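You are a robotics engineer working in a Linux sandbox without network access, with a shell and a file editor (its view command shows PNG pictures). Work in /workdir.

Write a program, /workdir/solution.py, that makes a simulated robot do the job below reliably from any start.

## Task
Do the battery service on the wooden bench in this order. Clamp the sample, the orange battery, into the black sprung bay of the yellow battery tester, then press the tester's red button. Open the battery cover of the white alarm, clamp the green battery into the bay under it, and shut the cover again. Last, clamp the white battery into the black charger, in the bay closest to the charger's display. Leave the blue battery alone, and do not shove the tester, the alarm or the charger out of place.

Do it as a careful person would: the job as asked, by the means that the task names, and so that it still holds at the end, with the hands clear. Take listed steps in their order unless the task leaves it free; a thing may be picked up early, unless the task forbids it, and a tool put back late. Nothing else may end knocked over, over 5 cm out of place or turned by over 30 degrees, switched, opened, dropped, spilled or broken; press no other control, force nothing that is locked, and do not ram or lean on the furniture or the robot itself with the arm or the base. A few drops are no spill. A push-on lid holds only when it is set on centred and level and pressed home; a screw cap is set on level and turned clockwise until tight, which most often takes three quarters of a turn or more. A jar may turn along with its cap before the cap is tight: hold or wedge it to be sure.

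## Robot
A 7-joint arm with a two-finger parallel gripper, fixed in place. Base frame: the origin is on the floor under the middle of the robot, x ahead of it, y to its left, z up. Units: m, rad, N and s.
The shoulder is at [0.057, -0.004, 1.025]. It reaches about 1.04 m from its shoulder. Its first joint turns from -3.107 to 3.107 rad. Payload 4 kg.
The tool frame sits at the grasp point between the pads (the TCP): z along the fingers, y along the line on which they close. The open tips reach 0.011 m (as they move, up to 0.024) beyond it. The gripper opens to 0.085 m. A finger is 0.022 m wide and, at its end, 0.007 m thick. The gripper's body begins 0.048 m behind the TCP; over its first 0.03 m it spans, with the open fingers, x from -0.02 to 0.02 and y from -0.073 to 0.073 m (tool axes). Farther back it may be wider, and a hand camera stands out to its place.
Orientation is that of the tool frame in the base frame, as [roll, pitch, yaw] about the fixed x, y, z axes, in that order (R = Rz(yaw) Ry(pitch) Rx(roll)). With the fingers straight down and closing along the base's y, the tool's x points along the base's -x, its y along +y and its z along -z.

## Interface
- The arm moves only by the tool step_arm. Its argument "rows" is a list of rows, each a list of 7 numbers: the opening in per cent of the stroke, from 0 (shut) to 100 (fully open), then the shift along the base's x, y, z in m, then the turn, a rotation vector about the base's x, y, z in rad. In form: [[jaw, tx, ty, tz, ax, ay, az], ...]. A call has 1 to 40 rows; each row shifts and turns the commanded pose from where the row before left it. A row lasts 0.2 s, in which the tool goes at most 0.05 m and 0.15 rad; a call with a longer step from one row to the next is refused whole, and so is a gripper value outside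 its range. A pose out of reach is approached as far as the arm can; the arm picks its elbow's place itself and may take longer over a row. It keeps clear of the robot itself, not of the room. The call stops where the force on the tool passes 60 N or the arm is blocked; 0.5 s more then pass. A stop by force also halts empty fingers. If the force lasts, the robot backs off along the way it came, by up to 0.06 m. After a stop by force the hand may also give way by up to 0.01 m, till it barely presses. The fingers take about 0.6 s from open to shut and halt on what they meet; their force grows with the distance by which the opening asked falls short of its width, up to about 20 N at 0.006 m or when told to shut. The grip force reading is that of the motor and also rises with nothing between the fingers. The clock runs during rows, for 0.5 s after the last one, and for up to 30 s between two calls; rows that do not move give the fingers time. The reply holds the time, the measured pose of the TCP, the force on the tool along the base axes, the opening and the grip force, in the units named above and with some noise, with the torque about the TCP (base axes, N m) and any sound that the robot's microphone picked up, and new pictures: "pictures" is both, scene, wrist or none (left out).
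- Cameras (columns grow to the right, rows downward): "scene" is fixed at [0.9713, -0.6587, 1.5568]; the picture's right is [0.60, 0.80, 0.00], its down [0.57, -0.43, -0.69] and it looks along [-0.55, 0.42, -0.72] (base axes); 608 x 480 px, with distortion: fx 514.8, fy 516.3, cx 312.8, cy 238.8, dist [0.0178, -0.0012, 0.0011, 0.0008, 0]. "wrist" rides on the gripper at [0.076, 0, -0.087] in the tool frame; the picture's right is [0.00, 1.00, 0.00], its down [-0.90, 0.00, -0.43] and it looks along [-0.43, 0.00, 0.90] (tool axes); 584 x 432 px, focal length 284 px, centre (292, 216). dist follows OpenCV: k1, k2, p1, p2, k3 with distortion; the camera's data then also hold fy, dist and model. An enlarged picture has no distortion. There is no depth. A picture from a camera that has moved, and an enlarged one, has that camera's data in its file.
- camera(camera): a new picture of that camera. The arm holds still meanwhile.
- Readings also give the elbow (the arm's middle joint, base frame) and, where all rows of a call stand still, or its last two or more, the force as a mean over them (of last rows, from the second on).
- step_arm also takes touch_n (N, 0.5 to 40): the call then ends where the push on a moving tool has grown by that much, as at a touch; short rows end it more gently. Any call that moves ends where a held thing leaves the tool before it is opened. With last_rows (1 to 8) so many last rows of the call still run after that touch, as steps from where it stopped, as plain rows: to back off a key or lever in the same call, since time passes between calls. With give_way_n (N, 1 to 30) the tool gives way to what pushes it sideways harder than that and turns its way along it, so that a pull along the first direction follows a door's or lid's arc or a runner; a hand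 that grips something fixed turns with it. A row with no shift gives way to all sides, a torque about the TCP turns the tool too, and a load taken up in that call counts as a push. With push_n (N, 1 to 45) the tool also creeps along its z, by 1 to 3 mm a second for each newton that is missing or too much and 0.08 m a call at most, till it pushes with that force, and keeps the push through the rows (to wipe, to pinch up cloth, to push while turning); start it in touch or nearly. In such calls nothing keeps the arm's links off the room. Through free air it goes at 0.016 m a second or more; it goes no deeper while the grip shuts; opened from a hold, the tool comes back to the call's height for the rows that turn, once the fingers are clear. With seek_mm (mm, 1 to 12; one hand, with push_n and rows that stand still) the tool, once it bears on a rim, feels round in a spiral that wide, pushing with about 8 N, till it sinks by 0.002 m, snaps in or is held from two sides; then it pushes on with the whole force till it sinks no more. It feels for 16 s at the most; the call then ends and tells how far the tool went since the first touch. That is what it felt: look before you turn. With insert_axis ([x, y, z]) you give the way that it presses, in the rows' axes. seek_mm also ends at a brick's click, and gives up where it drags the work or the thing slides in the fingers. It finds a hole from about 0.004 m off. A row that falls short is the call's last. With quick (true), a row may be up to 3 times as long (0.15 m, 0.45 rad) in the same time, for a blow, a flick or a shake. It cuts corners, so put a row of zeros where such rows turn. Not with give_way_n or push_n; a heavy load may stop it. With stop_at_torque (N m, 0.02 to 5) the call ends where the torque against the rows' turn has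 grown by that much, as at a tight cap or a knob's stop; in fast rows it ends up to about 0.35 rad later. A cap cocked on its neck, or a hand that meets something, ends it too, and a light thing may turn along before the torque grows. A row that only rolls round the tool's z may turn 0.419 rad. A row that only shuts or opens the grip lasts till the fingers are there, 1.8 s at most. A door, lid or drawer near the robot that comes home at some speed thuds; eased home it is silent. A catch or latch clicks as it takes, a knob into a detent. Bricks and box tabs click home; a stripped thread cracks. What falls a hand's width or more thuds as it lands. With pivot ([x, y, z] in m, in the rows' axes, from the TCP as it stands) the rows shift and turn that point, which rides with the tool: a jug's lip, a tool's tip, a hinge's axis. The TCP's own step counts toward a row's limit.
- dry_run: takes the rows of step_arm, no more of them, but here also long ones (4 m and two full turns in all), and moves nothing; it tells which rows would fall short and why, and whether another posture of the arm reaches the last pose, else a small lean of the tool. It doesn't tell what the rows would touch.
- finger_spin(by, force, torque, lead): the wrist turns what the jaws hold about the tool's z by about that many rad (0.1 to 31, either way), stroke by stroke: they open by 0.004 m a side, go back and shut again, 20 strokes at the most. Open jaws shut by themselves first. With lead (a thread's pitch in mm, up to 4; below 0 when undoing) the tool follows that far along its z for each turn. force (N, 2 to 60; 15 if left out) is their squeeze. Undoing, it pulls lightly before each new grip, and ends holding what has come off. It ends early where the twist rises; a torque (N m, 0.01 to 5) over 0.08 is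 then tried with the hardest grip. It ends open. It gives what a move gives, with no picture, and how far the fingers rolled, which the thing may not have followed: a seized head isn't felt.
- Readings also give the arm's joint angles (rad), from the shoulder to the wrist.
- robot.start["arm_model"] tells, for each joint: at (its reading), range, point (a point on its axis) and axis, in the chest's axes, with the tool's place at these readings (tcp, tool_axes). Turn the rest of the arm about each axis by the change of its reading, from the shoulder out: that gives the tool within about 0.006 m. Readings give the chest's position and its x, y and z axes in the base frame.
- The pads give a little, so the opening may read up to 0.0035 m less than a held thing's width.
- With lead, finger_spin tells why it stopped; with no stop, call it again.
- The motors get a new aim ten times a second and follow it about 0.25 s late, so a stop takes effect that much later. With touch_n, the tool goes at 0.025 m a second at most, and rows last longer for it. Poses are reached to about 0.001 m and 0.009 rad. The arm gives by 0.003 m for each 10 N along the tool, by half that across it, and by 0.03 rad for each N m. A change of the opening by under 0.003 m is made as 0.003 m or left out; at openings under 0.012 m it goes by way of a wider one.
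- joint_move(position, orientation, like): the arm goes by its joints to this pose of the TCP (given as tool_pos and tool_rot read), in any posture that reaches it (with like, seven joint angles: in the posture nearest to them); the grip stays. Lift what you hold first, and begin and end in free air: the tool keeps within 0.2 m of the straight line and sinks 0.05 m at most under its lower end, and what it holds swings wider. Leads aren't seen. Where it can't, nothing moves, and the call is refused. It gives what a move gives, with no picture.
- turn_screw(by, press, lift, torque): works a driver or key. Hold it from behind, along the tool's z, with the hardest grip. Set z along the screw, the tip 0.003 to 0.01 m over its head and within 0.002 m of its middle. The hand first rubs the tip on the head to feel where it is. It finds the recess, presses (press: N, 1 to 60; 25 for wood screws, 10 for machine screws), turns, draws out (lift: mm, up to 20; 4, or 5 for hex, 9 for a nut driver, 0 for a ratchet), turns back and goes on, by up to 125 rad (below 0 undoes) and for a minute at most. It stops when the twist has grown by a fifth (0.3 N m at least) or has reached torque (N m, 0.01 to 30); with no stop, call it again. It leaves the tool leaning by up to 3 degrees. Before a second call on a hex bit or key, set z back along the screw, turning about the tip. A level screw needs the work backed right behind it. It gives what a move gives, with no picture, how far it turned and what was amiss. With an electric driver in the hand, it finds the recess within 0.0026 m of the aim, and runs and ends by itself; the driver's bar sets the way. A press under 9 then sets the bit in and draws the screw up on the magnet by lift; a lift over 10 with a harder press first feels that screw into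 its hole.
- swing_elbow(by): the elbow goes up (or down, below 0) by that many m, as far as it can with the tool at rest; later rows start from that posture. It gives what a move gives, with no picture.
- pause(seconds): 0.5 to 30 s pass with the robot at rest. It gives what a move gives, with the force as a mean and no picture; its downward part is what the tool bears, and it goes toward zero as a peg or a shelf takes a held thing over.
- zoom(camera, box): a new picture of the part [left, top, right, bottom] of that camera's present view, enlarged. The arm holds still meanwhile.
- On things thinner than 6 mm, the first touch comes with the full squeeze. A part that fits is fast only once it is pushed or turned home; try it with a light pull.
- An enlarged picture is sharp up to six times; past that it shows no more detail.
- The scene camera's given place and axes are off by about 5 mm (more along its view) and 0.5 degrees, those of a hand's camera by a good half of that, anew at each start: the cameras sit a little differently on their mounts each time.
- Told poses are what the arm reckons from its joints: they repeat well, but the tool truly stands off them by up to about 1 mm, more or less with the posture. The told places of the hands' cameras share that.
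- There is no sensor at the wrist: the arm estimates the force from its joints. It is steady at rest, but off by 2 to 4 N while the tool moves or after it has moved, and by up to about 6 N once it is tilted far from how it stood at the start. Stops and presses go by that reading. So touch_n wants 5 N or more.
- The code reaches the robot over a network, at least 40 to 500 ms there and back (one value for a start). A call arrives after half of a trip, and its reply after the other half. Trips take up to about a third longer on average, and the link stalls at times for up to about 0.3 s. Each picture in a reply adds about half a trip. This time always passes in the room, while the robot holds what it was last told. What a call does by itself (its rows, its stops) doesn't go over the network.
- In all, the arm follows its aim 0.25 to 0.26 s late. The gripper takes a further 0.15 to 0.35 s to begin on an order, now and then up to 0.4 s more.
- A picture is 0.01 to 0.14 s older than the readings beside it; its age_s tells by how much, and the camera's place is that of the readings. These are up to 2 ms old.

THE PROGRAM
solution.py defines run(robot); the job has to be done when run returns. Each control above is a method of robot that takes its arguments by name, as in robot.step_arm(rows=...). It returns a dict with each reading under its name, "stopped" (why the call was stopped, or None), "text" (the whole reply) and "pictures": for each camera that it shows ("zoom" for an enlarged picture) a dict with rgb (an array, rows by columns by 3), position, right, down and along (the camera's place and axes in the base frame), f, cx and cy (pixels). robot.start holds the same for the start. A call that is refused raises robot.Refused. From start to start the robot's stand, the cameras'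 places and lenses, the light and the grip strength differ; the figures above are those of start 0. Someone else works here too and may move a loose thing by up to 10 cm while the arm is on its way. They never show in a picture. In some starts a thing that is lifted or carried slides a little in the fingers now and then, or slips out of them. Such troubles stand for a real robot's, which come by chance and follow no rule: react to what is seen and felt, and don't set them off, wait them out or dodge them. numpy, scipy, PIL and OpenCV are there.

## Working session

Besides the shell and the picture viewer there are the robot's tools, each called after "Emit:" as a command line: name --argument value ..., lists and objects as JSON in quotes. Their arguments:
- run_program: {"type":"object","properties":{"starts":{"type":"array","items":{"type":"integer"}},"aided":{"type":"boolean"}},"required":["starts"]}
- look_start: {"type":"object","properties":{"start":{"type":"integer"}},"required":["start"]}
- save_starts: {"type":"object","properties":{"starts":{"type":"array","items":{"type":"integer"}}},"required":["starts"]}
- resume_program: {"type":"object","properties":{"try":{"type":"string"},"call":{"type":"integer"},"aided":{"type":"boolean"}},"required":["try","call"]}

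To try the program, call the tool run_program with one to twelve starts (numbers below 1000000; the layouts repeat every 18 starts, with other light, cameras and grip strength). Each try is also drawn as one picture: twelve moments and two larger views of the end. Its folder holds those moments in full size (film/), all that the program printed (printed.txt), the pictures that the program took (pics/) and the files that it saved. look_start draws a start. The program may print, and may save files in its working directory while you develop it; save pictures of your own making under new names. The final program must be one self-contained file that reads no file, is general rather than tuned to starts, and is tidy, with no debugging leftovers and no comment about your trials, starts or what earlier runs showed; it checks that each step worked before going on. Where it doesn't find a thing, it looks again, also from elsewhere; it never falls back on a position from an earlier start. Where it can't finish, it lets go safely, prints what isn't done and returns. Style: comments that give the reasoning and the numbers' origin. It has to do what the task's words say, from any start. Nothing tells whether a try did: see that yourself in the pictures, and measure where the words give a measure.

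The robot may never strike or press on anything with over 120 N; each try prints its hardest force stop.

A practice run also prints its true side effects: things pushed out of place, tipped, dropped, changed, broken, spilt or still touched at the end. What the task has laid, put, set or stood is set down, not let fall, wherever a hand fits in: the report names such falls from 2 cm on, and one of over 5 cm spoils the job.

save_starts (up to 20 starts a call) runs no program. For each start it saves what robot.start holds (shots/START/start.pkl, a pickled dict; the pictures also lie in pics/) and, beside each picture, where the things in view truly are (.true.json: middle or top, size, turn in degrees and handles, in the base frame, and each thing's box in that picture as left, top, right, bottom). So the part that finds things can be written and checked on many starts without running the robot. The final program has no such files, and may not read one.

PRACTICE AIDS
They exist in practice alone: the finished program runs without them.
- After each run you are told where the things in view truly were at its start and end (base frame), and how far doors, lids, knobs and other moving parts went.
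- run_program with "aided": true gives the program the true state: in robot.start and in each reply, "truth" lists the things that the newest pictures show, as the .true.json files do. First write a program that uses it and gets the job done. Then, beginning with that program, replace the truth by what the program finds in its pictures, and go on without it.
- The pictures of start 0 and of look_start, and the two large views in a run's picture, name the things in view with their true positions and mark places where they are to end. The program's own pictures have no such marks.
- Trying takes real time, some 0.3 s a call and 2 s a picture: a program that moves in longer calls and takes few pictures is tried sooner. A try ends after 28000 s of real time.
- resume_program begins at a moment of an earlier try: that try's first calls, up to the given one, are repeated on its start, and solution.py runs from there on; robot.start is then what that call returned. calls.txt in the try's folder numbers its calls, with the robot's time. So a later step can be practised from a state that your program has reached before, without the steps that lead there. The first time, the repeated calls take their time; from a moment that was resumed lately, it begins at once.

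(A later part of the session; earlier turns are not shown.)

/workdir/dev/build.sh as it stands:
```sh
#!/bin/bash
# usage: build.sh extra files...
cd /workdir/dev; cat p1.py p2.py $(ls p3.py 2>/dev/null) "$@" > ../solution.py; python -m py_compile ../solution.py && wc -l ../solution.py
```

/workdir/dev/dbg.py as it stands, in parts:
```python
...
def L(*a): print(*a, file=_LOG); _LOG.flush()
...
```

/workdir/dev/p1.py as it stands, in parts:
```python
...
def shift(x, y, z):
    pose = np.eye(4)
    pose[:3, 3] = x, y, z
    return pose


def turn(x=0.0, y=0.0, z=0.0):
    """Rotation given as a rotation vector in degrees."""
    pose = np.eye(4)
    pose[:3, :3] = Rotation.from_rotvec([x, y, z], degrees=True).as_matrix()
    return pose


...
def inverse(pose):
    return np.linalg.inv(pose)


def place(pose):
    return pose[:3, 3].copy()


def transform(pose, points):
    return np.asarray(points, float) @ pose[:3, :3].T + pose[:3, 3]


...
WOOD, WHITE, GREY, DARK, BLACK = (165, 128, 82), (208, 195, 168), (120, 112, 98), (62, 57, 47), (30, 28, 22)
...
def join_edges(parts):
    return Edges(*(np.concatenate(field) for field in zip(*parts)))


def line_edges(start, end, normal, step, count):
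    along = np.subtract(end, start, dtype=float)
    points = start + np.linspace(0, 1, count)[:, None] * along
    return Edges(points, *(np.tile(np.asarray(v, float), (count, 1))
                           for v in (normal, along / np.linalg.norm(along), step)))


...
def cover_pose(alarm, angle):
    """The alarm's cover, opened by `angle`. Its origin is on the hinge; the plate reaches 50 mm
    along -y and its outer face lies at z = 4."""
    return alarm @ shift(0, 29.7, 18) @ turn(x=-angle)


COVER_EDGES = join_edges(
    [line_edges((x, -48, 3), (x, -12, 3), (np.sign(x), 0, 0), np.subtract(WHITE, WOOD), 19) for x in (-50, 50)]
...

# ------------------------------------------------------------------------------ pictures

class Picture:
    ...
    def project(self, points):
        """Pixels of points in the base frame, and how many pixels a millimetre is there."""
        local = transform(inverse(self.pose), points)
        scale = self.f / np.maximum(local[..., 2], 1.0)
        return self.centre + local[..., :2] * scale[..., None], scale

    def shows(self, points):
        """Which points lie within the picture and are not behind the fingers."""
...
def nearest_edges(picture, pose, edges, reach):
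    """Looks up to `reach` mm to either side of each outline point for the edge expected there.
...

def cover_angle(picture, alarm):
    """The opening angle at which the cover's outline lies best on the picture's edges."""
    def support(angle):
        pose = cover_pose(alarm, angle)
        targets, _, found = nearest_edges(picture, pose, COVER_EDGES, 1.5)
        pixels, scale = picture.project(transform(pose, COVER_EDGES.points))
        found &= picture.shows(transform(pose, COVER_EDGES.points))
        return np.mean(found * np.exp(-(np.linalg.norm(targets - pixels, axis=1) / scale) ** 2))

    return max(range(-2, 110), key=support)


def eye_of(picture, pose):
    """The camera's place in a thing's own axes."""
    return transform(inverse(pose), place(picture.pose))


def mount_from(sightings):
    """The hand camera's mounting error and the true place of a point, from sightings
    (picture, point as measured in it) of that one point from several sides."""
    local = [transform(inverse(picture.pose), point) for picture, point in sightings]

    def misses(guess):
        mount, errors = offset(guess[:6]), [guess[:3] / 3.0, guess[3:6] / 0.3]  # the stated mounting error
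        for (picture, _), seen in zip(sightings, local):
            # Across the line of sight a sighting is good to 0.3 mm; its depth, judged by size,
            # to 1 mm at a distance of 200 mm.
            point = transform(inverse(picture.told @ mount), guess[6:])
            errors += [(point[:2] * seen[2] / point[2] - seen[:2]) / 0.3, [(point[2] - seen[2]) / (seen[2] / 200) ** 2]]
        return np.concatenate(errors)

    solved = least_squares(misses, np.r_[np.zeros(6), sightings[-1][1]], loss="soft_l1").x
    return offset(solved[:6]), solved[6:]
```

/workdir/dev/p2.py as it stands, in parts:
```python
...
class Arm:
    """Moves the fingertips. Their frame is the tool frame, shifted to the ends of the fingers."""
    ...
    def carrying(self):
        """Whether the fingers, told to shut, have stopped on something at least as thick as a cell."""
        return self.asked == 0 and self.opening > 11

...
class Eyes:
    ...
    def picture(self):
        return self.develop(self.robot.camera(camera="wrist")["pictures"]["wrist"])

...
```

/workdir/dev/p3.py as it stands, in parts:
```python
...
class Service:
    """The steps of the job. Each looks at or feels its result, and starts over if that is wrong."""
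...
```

View /tmp/a.png

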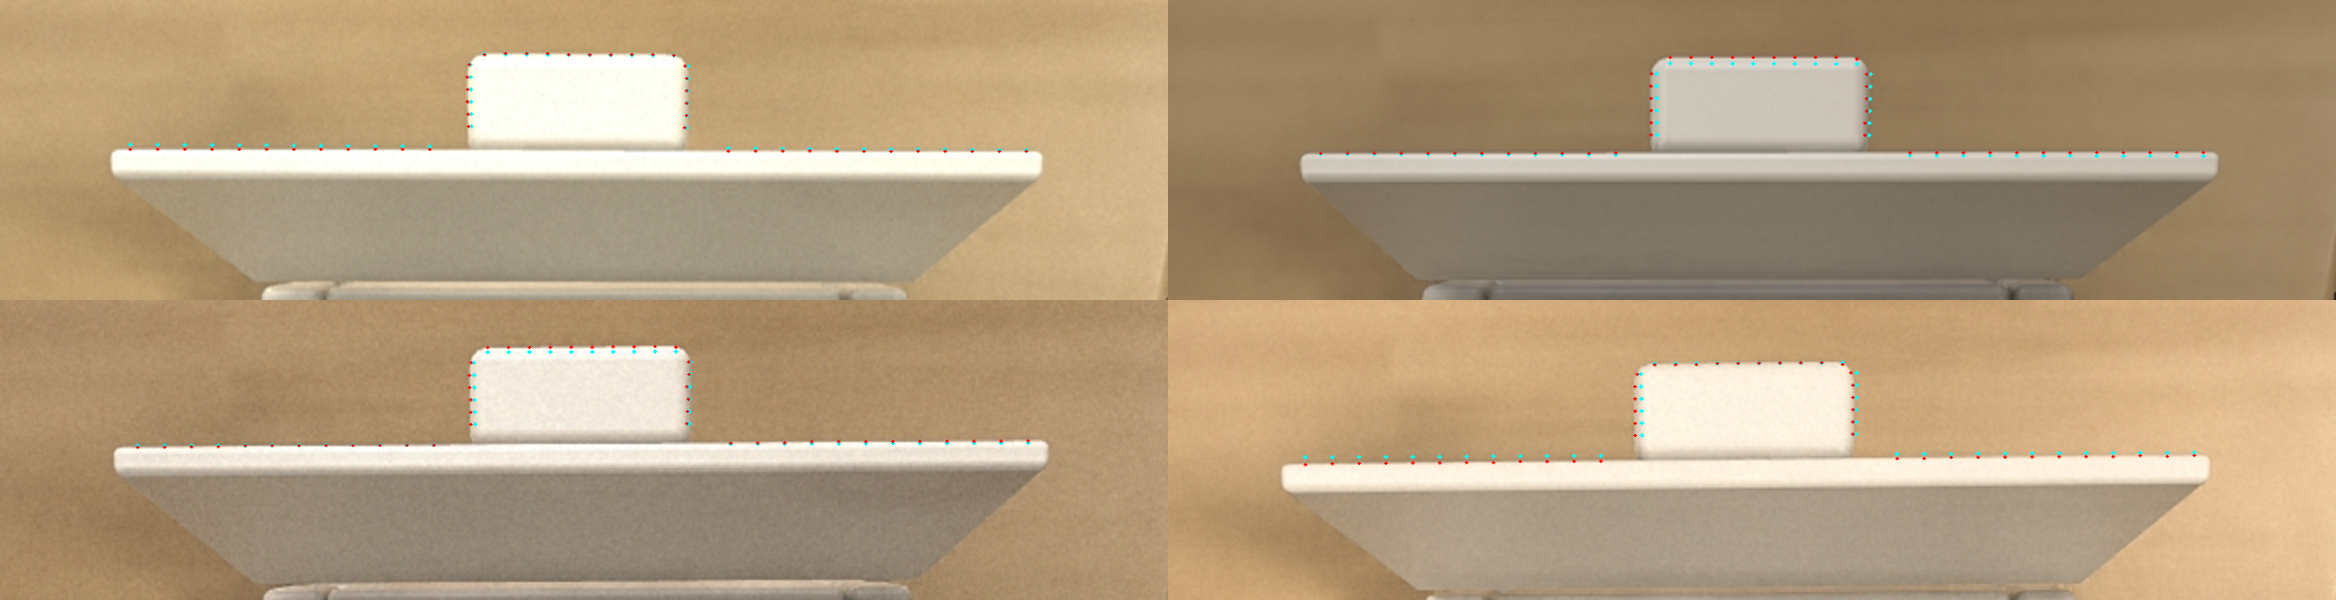

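```bash
cd /workdir/dev; python - <<'E'
s=open('p1.py').read()
old=s[s.index('COVER_EDGES = join_edges('):s.index('# ------------------------------------------------------------------------------ pictures')]
new='''# From outside, the cover shows its sides and its front edge. Its inner face lies in the shade and
# hardly differs from the wood, so from that side its bright rim and its tab are used.
ON_WOOD = np.subtract(WHITE, WOOD)
COVER_OUTSIDE = join_edges(
    [line_edges((x, -48, 3), (x, -12, 3), (np.sign(x), 0, 0), ON_WOOD, 19) for x in (-50, 50)]
    + [line_edges((x, -50, 4), (x + 32, -50, 4), (0, -1, 0), np.zeros(3), 12) for x in (-48, 16)])
COVER_INSIDE = join_edges(
    [line_edges((x, -50, z), (x + width, -50, z), (0, 0, 1), ON_WOOD, 12)
     for x, width, z in ((-48, 32, 4), (-10, 20, 13), (16, 32, 4))]
    + [line_edges((x, -50, 6), (x, -50, 12), (np.sign(x), 0, 0), ON_WOOD, 6) for x in (-11.5, 11.5)])


'''
s=s.replace(old,new)
old=s[s.index('def cover_angle'):s.index('def mount_from')]
new='''def eye_of(picture, pose):
    """The camera's place in a thing's own axes."""
    return transform(inverse(pose), place(picture.pose))


def cover_angle(picture, alarm):
    """The opening angle at which the cover's outline lies best on the picture's edges."""
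    def support(angle):
        pose = cover_pose(alarm, angle)
        edges = COVER_OUTSIDE if eye_of(picture, pose)[2] > 4 else COVER_INSIDE
        targets, _, found = nearest_edges(picture, pose, edges, 1.5)
        pixels, scale = picture.project(transform(pose, edges.points))
        found &= picture.shows(transform(pose, edges.points))
        return np.mean(found * np.exp(-(np.linalg.norm(targets - pixels, axis=1) / scale) ** 2))

    return max(range(-2, 110), key=support)


'''
s=s.replace(old,new)
open('p1.py','w').write(s)
E
cat mv.py; python mv.py 022; head -c 1500 ../runs/022_start1008/calls.txt; ls ../runs/022_start1008
```

```text
import re,sys,glob,numpy as np
NOM={'orange':(519,-273),'green':(364,-329),'white':(442,-195),'tester':(553,-72),'alarm':(457,-521),'charger':(749,-446)}
for run in sys.argv[1:]:
  for d in sorted(glob.glob(f'/workdir/runs/{run}_start*')):
    L=open(d+'/log.txt').read().split('\n'); out={k:[] for k in NOM}
    for i,l in enumerate(L):
        m=re.match(r' +search (\w+)',l)
        if m and 'measure<' in L[i-1]:
            F=[]; j=i+1
            while j<len(L) and ' fit ' in L[j]: F.append([float(x) for x in re.findall(r'-?\d+\.?\d*',L[j])]); j+=1
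            if F and 'scan' not in L[i-1]: out[m[1]].append(max(F,key=lambda v:v[-1]))
            elif 'scan' not in L[i-1]: out[m[1]].append([0,0,0,0,0])
    if not out['tester']: continue
    off=np.subtract(out['tester'][0][:2],NOM['tester'])
    print(d.split('/')[-1],' '.join(f"{k[:3]} {max(np.linalg.norm(np.subtract(f[:2],NOM[k])-off) for f in v):.0f} q{min(f[-1] for f in v):.2f}" for k,v in out.items() if v))
022_start1008 ora 1 q0.97 gre 1 q0.83 whi 1 q0.97 tes 3 q0.88 ala 8 q0.89 cha 3 q0.79
022_start130011 ora 1 q0.97 gre 1 q0.81 whi 1 q0.95 tes 4 q0.87 ala 6 q0.85 cha 1 q0.76
022_start23005 ora 1 q0.97 gre 1 q0.81 whi 1 q0.97 tes 3 q0.94 ala 4 q0.87 cha 1 q0.78
022_start250014 ora 1 q0.99 gre 1 q0.97 whi 1 q0.98 tes 5 q0.91 ala 5 q0.90 cha 2 q0.77
022_start345678 ora 2 q0.99 gre 0 q0.83 whi 1 q0.97 tes 4 q0.91 ala 4 q0.83 cha 2 q0.78
022_start47112 ora 1 q0.97 gre 0 q0.81 whi 1 q0.97 tes 4 q0.88 ala 9 q0.88 cha 6 q0.79
022_start512340 ora 1 q0.97 gre 1 q0.94 whi 1 q0.95 tes 3 q0.89 ala 5 q0.89 cha 8 q0.79
022_start64021 ora 1 q0.96 gre 1 q0.77 whi 0 q0.97 tes 3 q0.89 ala 10 q0.86 cha 2 q0.74
022_start719999 ora 1 q0.99 gre 0 q0.86 whi 0 q0.95 tes 3 q0.90 ala 5 q0.90 cha 2 q0.77
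022_start77777 ora 1 q0.96 gre 1 q0.92 whi 1 q0.95 tes 4 q0.90 ala 10 q0.89 cha 1 q0.77
022_start8881 ora 1 q0.97 gre 0 q0.90 whi 1 q0.97 tes 3 q0.95 ala 7 q0.90 cha 2 q0.77
022_start900003 ora 1 q0.95 gre 0 q0.75 whi 1 q0.94 tes 3 q0.92 ala 4 q0.86 cha 3 q0.77
1 0.2 s camera
2 8.3 s joint_move
3 10.6 s step_arm
4 11.0 s camera
5 32.5 s zoom
6 36.3 s step_arm
7 36.7 s zoom
8 42.5 s step_arm
9 42.9 s zoom
10 47.9 s step_arm
11 48.3 s zoom
12 53.3 s step_arm
13 53.8 s zoom
14 60.4 s step_arm
15 60.8 s camera
16 64.3 s zoom
17 65.2 s zoom
18 66.1 s zoom
19 72.0 s zoom
20 78.0 s zoom
21 83.8 s zoom
22 87.3 s step_arm
23 87.8 s camera
24 89.7 s zoom
25 92.0 s zoom
26 92.8 s zoom
27 93.7 s zoom
28 96.3 s step_arm
29 96.7 s camera
30 98.8 s zoom
31 105.9 s step_arm
32 106.4 s zoom
33 108.6 s step_arm
34 111.2 s step_arm
35 111.5 s zoom
36 113.3 s step_arm
37 114.3 s step_arm
38 115.4 s step_arm
39 116.9 s step_arm
40 119.6 s step_arm
41 120.7 s step_arm
42 121.9 s step_arm
43 123.2 s step_arm
44 124.7 s step_arm
45 125.9 s step_arm
46 133.6 s step_arm
47 134.1 s zoom
48 135.1 s zoom
49 136.6 s step_arm
50 138.1 s step_arm
51 140.3 s step_arm
52 142.4 s step_arm
53 143.9 s step_arm
54 146.0 s step_arm
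55 147.8 s step_arm
56 148.1 s zoom
57 149.0 s zoom
58 150.7 s step_arm
59 152.1 s step_arm
60 153.4 s step_arm
61 154.5 s step_arm
62 155.6 s step_arm
63 160.4 s step_arm
64 161.7 s step_arm
65 169.8 s step_arm
66 170.8 s step_arm
67 176.6 s step_arm
68 178.1 s step_arm
69 179.7 s step_arm
70 180.8 s step_arm
71 181.8 s step_arm
72 187.8 s step_arm
73 189.0 s step_arm
74 190.1 s step_arm
75 191.2 s step_arm
76 193.1 s step_arm
77 193.5 s zoom
78 194.3 s zoom
79 196.0 s step_arm
80 196.4 s zoom
81 198.6 s step_arm
82 200.9 s step_arm
83 203.4 calls.txt
film
film.png
log.txt
pics
printed.txt
solution.py
```

```bash
cd /workdir/dev; grep -h "held thing" ../runs/0*/log.txt | cut -c1-330 | tail -3
cat > emu.py <<'E'

# ================= practice only: emulated troubles, to exercise the recovery code
_rng = None; _MODE = set('drop move'.split())
_follow0, _prep0, _pick0, _init0 = Arm.follow, Service.prepare, Service.pick, Service.__init__
_S = {'plan': None, 'done': set()}
class Dropper:
    def __init__(s, spy): s.spy = spy; s.start = spy.start; s.Refused = spy.Refused
    def __getattr__(s, n): return getattr(s.spy, n)
    def step_arm(s, rows, **k):
        if _S['plan'] is not None and _S['arm'].carrying() and np.abs(np.array(rows)[:, 1:]).sum() > 0:
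            if _S['plan'] >= len(rows): _S['plan'] -= len(rows)
            else:
                n = _S['plan']; _S['plan'] = None
                if n: s.spy.step_arm(rows=rows[:n])
                s.spy.step_arm(rows=[[24] + list(rows[n][1:]), [24] + list(rows[min(n + 1, len(rows) - 1)][1:])])
                r = dict(s.spy.step_arm(rows=[[0] * 7]))
                r['text'] += f'\nrow {n + 1}: the held thing left the tool'; r['stopped'] = 'the held thing left'
                L('@DROP', (np.array(r['tool_pos']) * 1000).round())
                return r
        return s.spy.step_arm(rows=rows, **k)
def _init(self, robot):
    global _rng
    _rng = np.random.default_rng(int(np.asarray(robot.start['pictures']['wrist']['rgb']).sum()))
    _init0(self, Dropper(robot)); _S['arm'] = self.arm
def _prep(self):
    _prep0(self)
    if 'move' in _MODE:
        for t in list(self.eyes.seen):
            if _rng.random() < 0.6:
                a, d = _rng.uniform(0, 6.28), _rng.uniform(20, 100)
                self.eyes.seen[t] = shift(d * np.cos(a), d * np.sin(a), 0) @ self.eyes.seen[t] @ turn(z=_rng.uniform(-40, 40))
                L('@MOVED', t.name, round(d))
def _pick(self, cell):
    r = _pick0(self, cell)
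    if r and 'drop' in _MODE and cell not in _S['done']:
        _S['done'].add(cell)
        if _rng.random() < 0.67: _S['plan'] = int(_rng.integers(0, 30))
    return r
Service.__init__, Service.prepare, Service.pick = _init, _prep, _pick
E
./build.sh dbg.py emu.py; cat brief.sh
```

```text
65 rise<_r t150 [548.7 -76.8 889. ] F [-1.1  0.3 -0.8] w1.9 q [-1.1  1.5  1.3  0.3] e1.31 stopped in row 3: the held thing left the tool; the commanded pose is now the measured one
71 rise<_r t160 [561.7 -63.1 888.6] F [-0.8 -1.4 -1. ] w1.9 q [-1.1  1.5  1.3  0.3] e1.31 stopped in row 3: the held thing left the tool; the commanded pose is now the measured one
147 rise<_r t275 [ 449.6 -528.2  879.3] F [-1.8  0.  -0.2] w4.3 q [-0.4  1.   1.2 -1.6] e1.29 stopped in row 2: the held thing left the tool; the commanded pose is now the measured one
1216 ../solution.py
#!/bin/bash
# usage: brief.sh run-number [start]
for d in /workdir/runs/$1_start${2:-*}; do echo "== $(basename $d) $(grep -c '^[0-9]' $d/log.txt) calls"; grep "^@\|left the tool\|thud\|passed its\|REFUSED\|out of reach\|blocked" $d/log.txt | sed 's/^@//; s/MOUNT \[.*\]/bench/; s/ F \[.*e1\.[0-9]*//; s/; the command.*//; s/^[0-9]* \([a-z_]*\)<.*row \([0-9]*\): the held thing left the tool/LEFT:\1/; s/  */ /g' | cut -c1-130 | tr '\n' ';' | sed 's/;touch/\ntouch/g'; echo; tail -3 $d/printed.txt; done
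```

Emit:
run_program --starts '[22,23,24,25,26,27]' --aided true

```text
start 22: the program ran to its end; ended at 576 s after 272 calls; force stops 0; side effects: none; picture: runs/023_start22/film.png
truly, at the start (base frame, m): rechargeable battery middle [0.413, -0.237, 0.857], turned 135.0 degrees; battery tester bay top [0.447, -0.037, 0.866], turned 45.0 degrees; battery tester test button middle [0.492, -0.045, 0.868], slid to -0.0 (shut 0.0, open 0.002); alarm battery cover middle [0.352, -0.487, 0.882], turned to -0.0 degrees (shut 0.0, open 105.0); rechargeable battery middle [0.258, -0.293, 0.857], turned -45.0 degrees; alarm battery bay top [0.351, -0.485, 0.862], turned -135.0 degrees; rechargeable battery middle [0.336, -0.159, 0.857], turned 135.0 degrees; charger front bay top [0.643, -0.41, 0.87], turned -135.0 degrees; battery tester middle [0.461, -0.051, 0.863], turned 45.0 degrees; rechargeable battery middle [0.244, -0.209, 0.857], turned 135.0 degrees; blusher brush middle [0.608, -0.099, 0.863], turned 50.0 degrees; foundation brush middle [0.651, -0.142, 0.86], turned 50.0 degrees
truly, at the end (base frame, m): rechargeable battery middle [0.45, -0.034, 0.873], turned -46.0 degrees; battery tester bay top [0.45, -0.035, 0.866], turned 44.0 degrees; battery tester test button middle [0.495, -0.044, 0.868], slid to -0.0 (shut 0.0, open 0.002); alarm battery cover middle [0.354, -0.495, 0.882], turned to -0.0 degrees (shut 0.0, open 105.0); alarm battery bay top [0.352, -0.493, 0.862], turned -136.0 degrees; rechargeable battery middle [0.589, -0.325, 0.857], turned 29.0 degrees; charger front bay top [0.643, -0.41, 0.87], turned -135.0 degrees; charger front bay spring middle [0.661, -0.392, 0.876], slid to -0.0 (shut 0.0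, open 0.002); brush washer power button middle [0.722, -0.248, 0.89], slid to -0.0 (shut 0.0, open 0.002); battery charger middle [0.647, -0.414, 0.865], turned -135.0 degrees; charger rear bay spring middle [0.686, -0.417, 0.876], slid to -0.0 (shut 0.0, open 0.002); brush washer ribbed disc middle [0.771, -0.297, 0.894], turned to -0.0 degrees (shut 0.0, open 360.0); brush washer middle [0.762, -0.288, 0.898], turned -135.0 degrees; toothbrush head middle [0.55, -0.543, 1.05], turned -135.0 degrees; electric toothbrush power button middle [0.54, -0.534, 0.957], slid to -0.0 (shut 0.0, open 0.002); foundation brush middle [0.651, -0.142, 0.86], turned 50.0 degrees
truly, parts that move: battery tester test button slides from 0 (shut) to 2 (open) mm: -0 at the start, -0 to 1 on the way, -0 at the end; alarm battery cover turns from 0 (shut) to 105 (open) degrees: -0 at the start, -0 to 105 on the way, -0 at the end; battery tester bay spring slides from 0 (shut) to 2 (open) mm: -0 at the start, -0 to -0 on the way, -0 at the end; brush washer power button slides from 0 (shut) to 2 (open) mm: -0 at the start, -0 to -0 on the way, -0 at the end; charger front bay spring slides from 0 (shut) to 2 (open) mm: -0 at the start, -0 to -0 on the way, -0 at the end; alarm test button slides from 0 (shut) to 2 (open) mm: -0 at the start, -0 to -0 on the way, -0 at the end; electric toothbrush power button slides from 0 (shut) to 2 (open) mm: -0 at the start, -0 to -0 on the way, -0 at the end; steriliser box start button slides from 0 (shut) to 2 (open) mm: -0 at the start, -0 to -0 on the way, -0 at the end
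Stopped, because the white battery is never where it was just seen. Not done: clamp the white battery into the charger.

start 23: the program ran to its end; ended at 363 s after 193 calls; force stops 0; side effects: rechargeable battery was let fall 2 cm into its place; picture: runs/023_start23/film.png
truly, at the start (base frame, m): rechargeable battery middle [0.449, -0.273, 0.857], turned 135.0 degrees; battery tester bay top [0.482, -0.072, 0.866], turned 45.0 degrees; battery tester test button middle [0.527, -0.081, 0.868], slid to -0.0 (shut 0.0, open 0.002); alarm battery cover middle [0.388, -0.522, 0.882], turned to -0.0 degrees (shut 0.0, open 105.0); rechargeable battery middle [0.294, -0.329, 0.857], turned -45.0 degrees; alarm battery bay top [0.386, -0.521, 0.862], turned -135.0 degrees; rechargeable battery middle [0.371, -0.195, 0.857], turned 135.0 degrees; charger front bay top [0.679, -0.446, 0.87], turned -135.0 degrees; rechargeable battery middle [0.279, -0.244, 0.857], turned 135.0 degrees; alarm test button middle [0.334, -0.5, 0.884], slid to -0.0 (shut 0.0, open 0.002); carbon monoxide alarm middle [0.366, -0.5, 0.866], turned -135.0 degrees; toothbrush head middle [0.585, -0.578, 1.05], turned -135.0 degrees; battery tester middle [0.497, -0.087, 0.863], turned 45.0 degrees; electric toothbrush middle [0.587, -0.58, 0.937], turned -135.0 degrees
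truly, at the end (base frame, m): rechargeable battery middle [0.485, -0.07, 0.873], turned -46.0 degrees; battery tester bay top [0.484, -0.07, 0.866], turned 44.0 degrees; battery tester test button middle [0.529, -0.08, 0.868], slid to -0.0 (shut 0.0, open 0.002); alarm battery cover middle [0.412, -0.55, 0.906], turned to 104.1 degrees (shut 0.0, open 105.0); rechargeable battery middle [0.381, -0.454, 0.889], turned -2.0 degrees; rechargeable battery middle [0.371, -0.195, 0.857], turned 135.0 degrees; charger front bay top [0.679, -0.446, 0.87], turned -135.0 degrees
truly, parts that move: battery tester test button slides from 0 (shut) to 2 (open) mm: -0 at the start, -0 to 1.8 on the way, -0 at the end; alarm battery cover turns from 0 (shut) to 105 (open) degrees: -0 at the start, -0 to 104.1 on the way, 104.1 at the end; alarm test button slides from 0 (shut) to 2 (open) mm: -0 at the start, -0 to -0 on the way, -0 at the end; battery tester bay spring slides from 0 (shut) to 2 (open) mm: -0 at the start, -0 to 1.5 on the way, 1.4 at the end; brush washer power button slides from 0 (shut) to 2 (open) mm: -0 at the start, -0 to -0 on the way, -0 at the end; charger front bay spring slides from 0 (shut) to 2 (open) mm: -0 at the start, -0 to -0 on the way, -0 at the end; alarm battery bay spring slides from 0 (shut) to 2 (open) mm: -0 at the start, -0 to -0 on the way, -0 at the end
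Stopped, because not found: green battery. Not done: clamp the green battery into the alarm; shut the alarm's battery cover; clamp the white battery into the charger.

start 24: the program ran to its end; ended at 540 s after 309 calls; force stops 0; side effects: none; picture: runs/023_start24/film.png
truly, at the start (base frame, m): rechargeable battery middle [0.519, -0.273, 0.857], turned 135.0 degrees; battery tester bay top [0.553, -0.072, 0.866], turned 45.0 degrees; battery tester test button middle [0.598, -0.081, 0.868], slid to -0.0 (shut 0.0, open 0.002); alarm battery cover middle [0.458, -0.522, 0.882], turned to -0.0 degrees (shut 0.0, open 105.0); rechargeable battery middle [0.364, -0.329, 0.857], turned -45.0 degrees; alarm battery bay top [0.457, -0.521, 0.862], turned -135.0 degrees; rechargeable battery middle [0.442, -0.195, 0.857], turned 135.0 degrees; charger front bay top [0.749, -0.446, 0.87], turned -135.0 degrees; rechargeable battery middle [0.35, -0.244, 0.857], turned 135.0 degrees; alarm test button middle [0.405, -0.5, 0.884], slid to -0.0 (shut 0.0, open 0.002); carbon monoxide alarm middle [0.437, -0.5, 0.866], turned -135.0 degrees
truly, at the end (base frame, m): rechargeable battery middle [0.555, -0.069, 0.873], turned -46.0 degrees; battery tester bay top [0.555, -0.07, 0.866], turned 44.0 degrees; battery tester test button middle [0.6, -0.079, 0.868], slid to -0.0 (shut 0.0, open 0.002); alarm battery cover middle [0.457, -0.525, 0.882], turned to -0.0 degrees (shut 0.0, open 105.0); alarm battery bay top [0.455, -0.523, 0.862], turned -135.0 degrees; rechargeable battery middle [0.75, -0.449, 0.877], turned 135.0 degrees; charger front bay top [0.75, -0.448, 0.87], turned -135.0 degrees; charger rear bay spring middle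 [0.792, -0.455, 0.876], slid to -0.0 (shut 0.0, open 0.002); battery charger middle [0.753, -0.452, 0.865], turned -135.0 degrees; brush washer ribbed disc middle [0.877, -0.333, 0.894], turned to -0.0 degrees (shut 0.0, open 360.0); toothbrush head middle [0.656, -0.578, 1.05], turned -135.0 degrees; brush washer power button middle [0.828, -0.284, 0.89], slid to -0.0 (shut 0.0, open 0.002); brush washer middle [0.868, -0.324, 0.898], turned -135.0 degrees; electric toothbrush power button middle [0.646, -0.569, 0.957], slid to -0.0 (shut 0.0, open 0.002); electric toothbrush middle [0.657, -0.58, 0.937], turned -135.0 degrees; battery charger cord middle [0.869, -0.53, 0.86]
truly, parts that move: battery tester test button slides from 0 (shut) to 2 (open) mm: -0 at the start, -0 to 1.4 on the way, -0 at the end; alarm battery cover turns from 0 (shut) to 105 (open) degrees: -0 at the start, -0 to 105 on the way, -0 at the end; alarm test button slides from 0 (shut) to 2 (open) mm: -0 at the start, -0 to -0 on the way, -0 at the end; battery tester bay spring slides from 0 (shut) to 2 (open) mm: -0 at the start, -0 to -0 on the way, -0 at the end; brush washer power button slides from 0 (shut) to 2 (open) mm: -0 at the start, -0 to -0 on the way, -0 at the end; charger front bay spring slides from 0 (shut) to 2 (open) mm: -0 at the start, -0 to 1.5 on the way, 1.4 at the end; electric toothbrush power button slides from 0 (shut) to 2 (open) mm: -0 at the start, -0 to -0 on the way, -0 at the end; steriliser box start button slides from 0 (shut) to 2 (open) mm: -0 at the start, -0 to -0 on the way, -0 at the end
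The battery service is done.

start 25: the program ran to its end; ended at 724 s after 329 calls; force stops 0; side effects: none; picture: runs/023_start25/film.png
truly, at the start (base frame, m): rechargeable battery middle [0.413, -0.237, 0.857], turned 135.0 degrees; battery tester bay top [0.447, -0.037, 0.866], turned 45.0 degrees; battery tester test button middle [0.492, -0.045, 0.868], slid to -0.0 (shut 0.0, open 0.002); alarm battery cover middle [0.352, -0.487, 0.882], turned to -0.0 degrees (shut 0.0, open 105.0); rechargeable battery middle [0.258, -0.293, 0.857], turned -45.0 degrees; alarm battery bay top [0.351, -0.485, 0.862], turned -135.0 degrees; rechargeable battery middle [0.336, -0.159, 0.857], turned 135.0 degrees; charger front bay top [0.643, -0.41, 0.87], turned -135.0 degrees; battery tester middle [0.461, -0.051, 0.863], turned 45.0 degrees; blusher brush middle [0.608, -0.099, 0.863], turned 50.0 degrees; foundation brush middle [0.651, -0.141, 0.86], turned 50.0 degrees; rechargeable battery middle [0.244, -0.209, 0.857], turned 135.0 degrees; brush washer power button middle [0.722, -0.248, 0.89], slid to -0.0 (shut 0.0, open 0.002); nail buffer middle [0.778, 0.057, 0.861], turned 37.0 degrees; brush washer ribbed disc middle [0.771, -0.297, 0.894], turned to -0.0 degrees (shut 0.0, open 360.0); brush washer middle [0.762, -0.288, 0.898], turned -135.0 degrees
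truly, at the end (base frame, m): rechargeable battery middle [0.448, -0.035, 0.873], turned 135.0 degrees; battery tester bay top [0.447, -0.036, 0.866], turned 45.0 degrees; battery tester test button middle [0.493, -0.044, 0.868], slid to -0.0 (shut 0.0, open 0.002); alarm battery cover middle [0.355, -0.492, 0.882], turned to -0.0 degrees (shut 0.0, open 105.0); alarm battery bay top [0.353, -0.49, 0.862], turned -135.0 degrees; rechargeable battery middle [0.336, -0.159, 0.857], turned 135.0 degrees; charger front bay top [0.643, -0.41, 0.87], turned -135.0 degrees
truly, parts that move: battery tester test button slides from 0 (shut) to 2 (open) mm: -0 at the start, -0 to 1.3 on the way, -0 at the end; alarm battery cover turns from 0 (shut) to 105 (open) degrees: -0 at the start, -0 to 104.6 on the way, -0 at the end; brush washer power button slides from 0 (shut) to 2 (open) mm: -0 at the start, -0 to -0 on the way, -0 at the end; brush washer ribbed disc turns from 0 (shut) to 360 (open) degrees: -0 at the start, -0 to -0 on the way, -0 at the end; battery tester bay spring slides from 0 (shut) to 2 (open) mm: -0 at the start, -0 to 1.5 on the way, 1.4 at the end; charger front bay spring slides from 0 (shut) to 2 (open) mm: -0 at the start, -0 to -0 on the way, -0 at the end; alarm test button slides from 0 (shut) to 2 (open) mm: -0 at the start, -0 to -0 on the way, -0 at the end; electric toothbrush power button slides from 0 (shut) to 2 (open) mm: -0 at the start, -0 to -0 on the way, -0 at the end
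Stopped, because not found: white battery. Not done: clamp the white battery into the charger.

start 26: the program ran to its end; ended at 492 s after 312 calls; force stops 0; side effects: none; picture: runs/023_start26/film.png
truly, at the start (base frame, m): rechargeable battery middle [0.449, -0.272, 0.857], turned 135.0 degrees; battery tester bay top [0.482, -0.072, 0.866], turned 45.0 degrees; battery tester test button middle [0.528, -0.081, 0.868], slid to -0.0 (shut 0.0, open 0.002); alarm battery cover middle [0.388, -0.522, 0.882], turned to -0.0 degrees (shut 0.0, open 105.0); rechargeable battery middle [0.294, -0.329, 0.857], turned -45.0 degrees; alarm battery bay top [0.386, -0.52, 0.862], turned -135.0 degrees; rechargeable battery middle [0.371, -0.195, 0.857], turned 135.0 degrees; charger front bay top [0.679, -0.445, 0.87], turned -135.0 degrees; rechargeable battery middle [0.279, -0.244, 0.857], turned 135.0 degrees; alarm test button middle [0.334, -0.5, 0.884], slid to -0.0 (shut 0.0, open 0.002); carbon monoxide alarm middle [0.366, -0.5, 0.866], turned -135.0 degrees; battery tester middle [0.497, -0.087, 0.863], turned 45.0 degrees; toothbrush head middle [0.585, -0.578, 1.05], turned -135.0 degrees; electric toothbrush power button middle [0.576, -0.569, 0.957], slid to -0.0 (shut 0.0, open 0.002); blusher brush middle [0.643, -0.134, 0.863], turned 50.0 degrees; electric toothbrush middle [0.587, -0.58, 0.937], turned -135.0 degrees
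truly, at the end (base frame, m): alarm battery cover middle [0.391, -0.529, 0.882], turned to -0.0 degrees (shut 0.0, open 105.0); alarm battery bay top [0.389, -0.528, 0.862], turned -136.0 degrees; rechargeable battery middle [0.678, -0.447, 0.877], turned 135.0 degrees; charger front bay top [0.678, -0.447, 0.87], turned -135.0 degrees; charger rear bay spring middle [0.721, -0.453, 0.876], slid to -0.0 (shut 0.0, open 0.002); battery charger middle [0.682, -0.45, 0.865], turned -135.0 degrees; brush washer ribbed disc middle [0.806, -0.332, 0.894], turned to -0.0 degrees (shut 0.0, open 360.0); toothbrush head middle [0.585, -0.578, 1.05], turned -135.0 degrees; brush washer power button middle [0.757, -0.284, 0.89], slid to -0.0 (shut 0.0, open 0.002); brush washer middle [0.797, -0.323, 0.898], turned -135.0 degrees; electric toothbrush middle [0.587, -0.58, 0.937], turned -135.0 degrees; battery charger cord middle [0.798, -0.529, 0.86]; battery charger plug middle [0.868, -0.564, 0.921], turned -135.0 degrees; toothbrush charger middle [0.587, -0.58, 0.866], turned -135.0 degrees; brush washer cord middle [0.92, -0.41, 0.861]; foundation brush middle [0.686, -0.177, 0.86], turned 50.0 degrees
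truly, parts that move: battery tester test button slides from 0 (shut) to 2 (open) mm: -0 at the start, -0 to 1.7 on the way, -0 at the end; alarm battery cover turns from 0 (shut) to 105 (open) degrees: -0 at the start, -0 to 103.9 on the way, -0 at the end; alarm test button slides from 0 (shut) to 2 (open) mm: -0 at the start, -0 to -0 on the way, -0 at the end; electric toothbrush power button slides from 0 (shut) to 2 (open) mm: -0 at the start, -0 to -0 on the way, -0 at the end; battery tester bay spring slides from 0 (shut) to 2 (open) mm: -0 at the start, -0 to -0 on the way, -0 at the end; brush washer power button slides from 0 (shut) to 2 (open) mm: -0 at the start, -0 to -0 on the way, -0 at the end; charger front bay spring slides from 0 (shut) to 2 (open) mm: -0 at the start, -0 to -0 on the way, -0 at the end; steriliser box start button slides from 0 (shut) to 2 (open) mm: -0 at the start, -0 to -0 on the way, -0 at the end
The battery service is done.

start 27: the program ran to its end; ended at 510 s after 310 calls; force stops 0; side effects: none; picture: runs/023_start27/film.png
truly, at the start (base frame, m): rechargeable battery middle [0.413, -0.237, 0.857], turned 135.0 degrees; battery tester bay top [0.447, -0.037, 0.866], turned 45.0 degrees; battery tester test button middle [0.492, -0.045, 0.868], slid to -0.0 (shut 0.0, open 0.002); alarm battery cover middle [0.352, -0.487, 0.882], turned to -0.0 degrees (shut 0.0, open 105.0); rechargeable battery middle [0.258, -0.293, 0.857], turned -45.0 degrees; alarm battery bay top [0.351, -0.485, 0.862], turned -135.0 degrees; rechargeable battery middle [0.336, -0.159, 0.857], turned 135.0 degrees; charger front bay top [0.643, -0.41, 0.87], turned -135.0 degrees; battery tester middle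 [0.461, -0.051, 0.863], turned 45.0 degrees; blusher brush middle [0.608, -0.099, 0.863], turned 50.0 degrees; foundation brush middle [0.651, -0.142, 0.86], turned 50.0 degrees; rechargeable battery middle [0.244, -0.209, 0.857], turned 135.0 degrees; brush washer power button middle [0.722, -0.248, 0.89], slid to -0.0 (shut 0.0, open 0.002); nail buffer middle [0.778, 0.056, 0.861], turned 37.0 degrees; comb middle [0.82, -0.014, 0.852], turned 48.0 degrees; steriliser box start button middle [0.845, -0.124, 0.892], slid to -0.0 (shut 0.0, open 0.002)
truly, at the end (base frame, m): rechargeable battery middle [0.45, -0.035, 0.873], turned -45.0 degrees; battery tester bay top [0.45, -0.035, 0.866], turned 44.0 degrees; battery tester test button middle [0.495, -0.044, 0.868], slid to -0.0 (shut 0.0, open 0.002); alarm battery cover middle [0.354, -0.493, 0.882], turned to -0.0 degrees (shut 0.0, open 105.0); alarm battery bay top [0.352, -0.491, 0.862], turned -136.0 degrees; rechargeable battery middle [0.644, -0.412, 0.877], turned 135.0 degrees; charger front bay top [0.643, -0.411, 0.87], turned -135.0 degrees; charger rear bay spring middle [0.686, -0.418, 0.876], slid to -0.0 (shut 0.0, open 0.002); battery charger middle [0.647, -0.414, 0.865], turned -135.0 degrees; brush washer ribbed disc middle [0.771, -0.297, 0.894], turned to -0.0 degrees (shut 0.0, open 360.0); toothbrush head middle [0.55, -0.543, 1.05], turned -135.0 degrees; brush washer power button middle [0.722, -0.248, 0.89], slid to -0.0 (shut 0.0, open 0.002); brush washer middle [0.762, -0.288, 0.898], turned -135.0 degrees; electric toothbrush power button middle [0.54, -0.534, 0.957], slid to -0.0 (shut 0.0, open 0.002); electric toothbrush middle [0.551, -0.545, 0.937], turned -135.0 degrees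; battery charger cord middle [0.762, -0.493, 0.86]
truly, parts that move: battery tester test button slides from 0 (shut) to 2 (open) mm: -0 at the start, -0 to 1 on the way, -0 at the end; alarm battery cover turns from 0 (shut) to 105 (open) degrees: -0 at the start, -0 to 105 on the way, -0 at the end; brush washer power button slides from 0 (shut) to 2 (open) mm: -0 at the start, -0 to -0 on the way, -0 at the end; steriliser box start button slides from 0 (shut) to 2 (open) mm: -0 at the start, -0 to -0 on the way, -0 at the end; battery tester bay spring slides from 0 (shut) to 2 (open) mm: -0 at the start, -0 to -0 on the way, -0 at the end; charger front bay spring slides from 0 (shut) to 2 (open) mm: -0 at the start, -0 to 1.6 on the way, 1.5 at the end; alarm test button slides from 0 (shut) to 2 (open) mm: -0 at the start, -0 to -0 on the way, -0 at the end; electric toothbrush power button slides from 0 (shut) to 2 (open) mm: -0 at the start, -0 to -0 on the way, -0 at the end
The battery service is done.
```

```bash
cd /workdir/dev; for s in 22 23 24 25 26 27; do echo "== $s"; grep "^@" ../runs/023_start$s/log.txt | grep -v "18N\|14N\|cover\|latch\|MOUNT\|touch\|hand" | sed 's/^@//' | cut -c1-60 | tr '\n' ';'; echo; done
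```

```text
== 22
MOVED alarm 37;MOVED white battery 43;PICK ora True;lay True;bay 0.0 0.0 0.6 q0.95 T(1 1 12 t102);seated True;bay 0.0 0.2 0.7 q0.95 T(1 1 7 t90);BUTTON;PICK gre True;DROP [ 301. -370.  932.];lay False;PICK gre True;lay True;bay -0.3 0.2 0.6 q0.88 T(0 0 12 t102);seated True;bay 0.1 1.2 -0.5 q0.84 T(1 1 7 t90);PICK whi True;DROP [ 634. -355.  929.];lay False;PICK whi False;PICK whi False;
== 23
MOVED tester 46;MOVED orange battery 33;MOVED green battery 23;MOVED white battery 61;PICK ora True;lay True;bay -0.0 -0.7 0.9 q0.77 T(-0 0 12 t102);seated True;bay -0.2 -0.7 0.5 q0.95 T(1 -1 7 t90);BUTTON;PICK gre True;DROP [ 369. -444.  933.];lay False;
== 24
MOVED orange battery 54;MOVED white battery 27;MOVED alarm 92;MOVED charger 65;PICK ora True;DROP [ 533. -233.  928.];lay False;PICK ora True;lay True;bay 0.1 -0.8 0.6 q0.99 T(1 -1 12 t102);seated True;bay -0.2 -0.3 0.4 q0.96 T(1 1 7 t90);BUTTON;PICK gre True;DROP [ 426. -424.  933.];lay False;PICK gre True;lay True;bay -0.0 0.2 0.2 q0.94 T(-0 0 13 t102);seated True;bay -0.1 0.1 -0.1 q0.96 T(1 1 7 t90);26N -0.1c;PICK whi True;DROP [ 461. -192.  929.];lay False;PICK whi True;lay True;bay 0.2 1.1 -1.6 q0.98 T(-0 1 13 t102);seated True;bay 0.4 -0.5 0.2 q0.70 T(1 1 7 t90);
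== 25
MOVED tester 81;MOVED alarm 79;MOVED white battery 68;MOVED green battery 87;PICK ora True;DROP [ 423. -197.  928.];lay False;PICK ora True;lay True;bay 0.1 -0.2 0.5 q1.00 T(0 0 12 t103);seated True;bay 0.1 -0.2 0.5 q0.96 T(1 1 7 t90);BUTTON;PICK gre True;DROP [ 291. -357.  931.];lay False;PICK gre True;lay True;bay -0.3 0.1 0.8 q0.95 T(1 1 12 t103);seated True;bay 0.1 1.1 -0.4 q0.99 T(1 1 7 t90);26N -0.3c;
== 26
MOVED orange battery 59;MOVED white battery 55;MOVED charger 69;PICK ora True;DROP [ 459. -258.  928.];lay False;PICK ora True;lay True;bay 0.0 -0.5 0.9 q0.96 T(1 -1 12 t102);seated True;bay 0.2 -0.5 0.9 q0.95 T(1 -1 7 t90);BUTTON;PICK gre True;DROP [ 329. -396.  931.];lay False;PICK gre True;lay True;bay 0.1 -0.2 1.0 q0.97 T(1 0 13 t102);seated True;bay -0.1 0.9 -0.2 q0.94 T(-0 1 7 t90);26N -0.4c;PICK whi True;DROP [ 399. -198.  929.];lay False;PICK whi True;lay True;bay -0.0 -0.2 -0.1 q1.00 T(1 1 12 t102);seated True;bay -0.4 -0.9 -0.4 q0.98 T(0 0 7 t90);
== 27
MOVED tester 22;MOVED white battery 81;MOVED alarm 36;MOVED charger 43;MOVED green battery 88;PICK ora True;DROP [ 434. -164.  928.];lay False;PICK ora True;lay True;bay -0.4 -0.9 0.7 q0.99 T(0 0 13 t102);seated True;bay 0.0 -0.8 1.0 q0.95 T(0 0 7 t90);BUTTON;PICK gre True;DROP [ 274. -336.  930.];lay False;PICK gre True;lay True;bay -0.3 -0.4 0.5 q0.92 T(0 0 12 t102);seated True;bay 0.0 0.4 -0.8 q0.97 T(-0 0 7 t90);26N -0.3c;PICK whi True;DROP [ 418. -195.  928.];lay False;PICK whi True;lay True;bay 0.3 -0.4 0.0 q0.94 T(1 -1 13 t100);seated True;bay -0.1 1.0 -0.5 q0.98 T(0 1 7 t90);
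```

```bash
cd /workdir/dev; L=../runs/023_start25/log.txt; n=$(grep -n "^@cover" $L | tail -1 | cut -d: -f1); tail -n +$n $L | cut -c1-150 | sed 's/ F \[.*//' | head -60
```

```text
@cover 0 T-0.0
254 step_arm<travel<find t547 [ 315.1 -186.1  901.5]
255 zoom zoom<measure<find<pick
      search white battery [(0.35, 253.0, -199.0, 857.0, 50)]
256 camera picture<find<pick<g
      search white battery [(0.51, 244.0, -209.0, 857.0, 50), (0.38, 368.0, -233.0, 857.0, 140), (0.32, 394.0, -252.0, 857.0, -40)]
257 zoom zoom<measure<scan<find
      search white battery [(0.49, 244.0, -209.0, 857.0, 50)]
      fit [ 243.4 -207.8  857. ] 49.0 0.42
      fit [ 243.4 -207.8  857. ] 49.0 0.42
258 step_arm<travel<find t554 [ 328.8 -181.2  904.4]
259 zoom zoom<measure<find<pick
      search white battery [(0.34, 255.0, -197.0, 857.0, 50)]
260 camera picture<find<pick<g
      search white battery [(0.5, 243.0, -211.0, 857.0, 50), (0.37, 478.0, -334.0, 857.0, 10), (0.34, 379.0, -240.0, 857.0, 140)]
261 zoom zoom<measure<scan<find
      search white battery [(0.47, 243.0, -210.0, 857.0, 50)]
      fit [ 244.4 -209.1  857. ] 45.2 0.59
      fit [ 244.4 -209.1  857. ] 45.2 0.59
262 step_arm<travel<find t560 [ 303.4 -189.3  920.7]
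263 zoom zoom<measure<find<pick
      search white battery [(0.39, 254.0, -198.0, 857.0, 50)]
264 camera picture<find<pick<g
      search white battery [(0.52, 246.0, -207.0, 857.0, 50), (0.44, 338.0, -156.0, 857.0, -130), (0.35, 330.0, -249.0, 857.0, -110)]
265 zoom zoom<measure<scan<find
      search white battery [(0.49, 246.0, -207.0, 857.0, 50)]
      fit [ 243.9 -208.5  857. ] 45.6 0.68
      fit [ 243.9 -208.5  857. ] 45.6 0.68
      ERR white battery [-0.1  0.5 -0. ] -179.4
266 step_arm<travel<find t573 [ 216.3 -236.9  903. ]
267 zoom zoom<measure<find<pick
      search white battery [(0.45, 244.0, -210.0, 857.0, 50)]
      fit [ 244.2 -208.4  857. ] 45.5 0.55
      fit [ 244.2 -208.4  857. ] 45.5 0.55
268 camera picture<find<pick<g
      search white battery [(0.49, 245.0, -209.0, 857.0, 50), (0.34, 358.0, -238.0, 857.0, -40), (0.25, 231.0, -279.0, 857.0, 100)]
269 zoom zoom<measure<scan<find
      search white battery [(0.45, 244.0, -210.0, 857.0, 50)]
      fit [ 244.1 -208.3  857. ] 45.6 0.55
      fit [ 244.1 -208.3  857. ] 45.6 0.55
270 step_arm<travel<find t580 [ 206.8 -246.8  904.1]
271 zoom zoom<measure<find<pick
      search white battery [(0.48, 245.0, -208.0, 857.0, 50)]
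      fit [ 244.2 -208.1  857. ] 45.7 0.59
      fit [ 244.2 -208.1  857. ] 45.7 0.59
272 camera picture<find<pick<g
      search white battery [(0.51, 244.0, -208.0, 857.0, 50), (0.41, 381.0, -249.0, 857.0, -50), (0.31, 359.0, -229.0, 857.0, 140)]
273 zoom zoom<measure<scan<find
      search white battery [(0.48, 245.0, -208.0, 857.0, 50)]
      fit [ 244.1 -208.1  857. ] 45.6 0.56
      fit [ 244.2 -208.1  857. ] 45.6 0.59
274 step_arm<travel<find t587 [ 225.7 -227.9  920.5]
275 zoom zoom<measure<find<pick
      search white battery [(0.46, 243.0, -211.0, 857.0, 50)]
      fit [ 244.8 -208.1  857. ] 45.5 0.58
      fit [ 244.8 -208.1  857. ] 45.5 0.58
276 camera picture<find<pick<g
      search white battery [(0.49, 244.0, -211.0, 857.0, 50), (0.32, 47.0, -115.0, 857.0, -130), (0.27, 359.0, -236.0, 857.0, -40)]
277 zoom zoom<measure<scan<find
      search white battery [(0.46, 244.0, -211.0, 857.0, 50)]
```

```bash
cd /workdir/dev; L=../runs/023_start22/log.txt; n=$(grep -n "^@DROP" $L | tail -1 | cut -d: -f1); tail -n +$n $L | cut -c1-150 | sed 's/ F \[.*//' | head -70
```

```text
@DROP [ 634. -355.  929.]
219 zoom zoom<measure<find<lay
      search charger [(0.62, 642.0, -413.0, 870.0, -140)]
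      fit [ 643.6 -411.2  870.1] -135.1 1.0
      fit [ 643.6 -411.2  870.1] -135.1 1.0
      ERR charger [ 0.6 -1.2  0.1] -0.1
@lay False
220 step_arm<travel<find t391 [ 664.1 -328.5  902.7]
221 zoom zoom<measure<find<pick
      search white battery [(0.24, 633.0, -377.0, 857.0, 40)]
222 camera picture<find<pick<g
      search white battery [(0.8, 588.0, -323.0, 857.0, 120), (0.45, 857.0, -373.0, 857.0, -10), (0.31, 572.0, -296.0, 857.0, 120)]
223 zoom zoom<measure<scan<find
      search white battery [(0.79, 588.0, -323.0, 857.0, 120)]
      fit [ 588.7 -324.3  857.3] 119.2 0.95
      fit [ 588.7 -324.3  857.3] 119.2 0.95
      ERR white battery [-0.3  0.7  0.3] 0.2
224 step_arm<travel<find t402 [ 616.2 -362.1  945.2]
225 step_arm<travel<find t405 [ 608.1 -366.6  911.3]
226 zoom zoom<measure<find<pick
      search white battery [(0.78, 589.0, -326.0, 857.0, 120)]
      fit [ 588.3 -325.1  857.3] 119.1 0.91
      fit [ 588.3 -325.1  857.3] 119.1 0.89
      ERR white battery [-0.7 -0.1  0.3] 0.1
227 step_arm<grip<pick<g t407 [ 608.1 -366.6  910.4]
228 step_arm<pick t410 [ 592.7 -333.4  871.9]
229 zoom zoom<measure<pick<g
      search white battery [(0.6, 589.0, -328.0, 857.0, -60)]
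      fit [ 588.2 -325.4  857.3] -60.9 0.89
      ERR white battery [-0.8 -0.4  0.3] -179.9
@PICK whi False
230 step_arm<travel<find t418 [ 569.4 -290.3  901.5]
231 zoom zoom<measure<find<pick
      search white battery [(0.82, 588.0, -324.0, 857.0, 120)]
      fit [ 588.9 -324.5  857.3] 119.2 0.85
      ERR white battery [-0.1  0.5  0.3] 0.2
232 step_arm<travel<find t427 [ 607.5 -360.   902.2]
233 zoom zoom<measure<find<pick
      search white battery [(0.77, 589.0, -326.0, 857.0, -60)]
      fit [ 588.1 -325.4  857.3] -60.9 0.97
      ERR white battery [-0.9 -0.4  0.3] -179.9
234 step_arm<travel<find t435 [ 569.3 -289.8  902.3]
235 zoom zoom<measure<find<pick
      search white battery [(0.82, 588.0, -324.0, 857.0, 120)]
      fit [ 588.7 -324.6  857.3] 119.3 0.94
      ERR white battery [-0.3  0.4  0.3] 0.3
236 step_arm<travel<find t443 [ 607.8 -359.1  902.4]
237 zoom zoom<measure<find<pick
      search white battery [(0.77, 589.0, -326.0, 857.0, -60)]
      fit [ 588.  -324.8  857.3] -60.9 0.98
      ERR white battery [-1.   0.2  0.3] -179.9
238 step_arm<travel<find t452 [ 569.2 -290.1  901.6]
239 zoom zoom<measure<find<pick
      search white battery [(0.82, 588.0, -323.0, 857.0, 120)]
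      fit [ 588.8 -324.6  857.3] 119.2 0.95
      ERR white battery [-0.2  0.4  0.3] 0.2
240 step_arm<travel<find t460 [ 607.9 -359.9  902.8]
241 zoom zoom<measure<find<pick
      search white battery [(0.78, 589.0, -326.0, 857.0, -60)]
      fit [ 588.  -325.2  857.3] -60.9 0.97
      ERR white battery [-1.  -0.2  0.3] -179.9
242 step_arm<travel<find t468 [ 568.5 -289.9  901.5]
243 zoom zoom<measure<find<pick
      search white battery [(0.82, 588.0, -323.0, 857.0, 120)]
      fit [ 588.3 -324.8  857.3] 119.2 0.95
      ERR white battery [-0.7  0.2  0.3] 0.2
244 step_arm<travel<find t476 [ 607.8 -360.1  902.4]
245 zoom zoom<measure<find<pick
      search white battery [(0.76, 589.0, -327.0, 857.0, -60)]
      fit [ 587.9 -325.   857.3] -60.9 0.97
```

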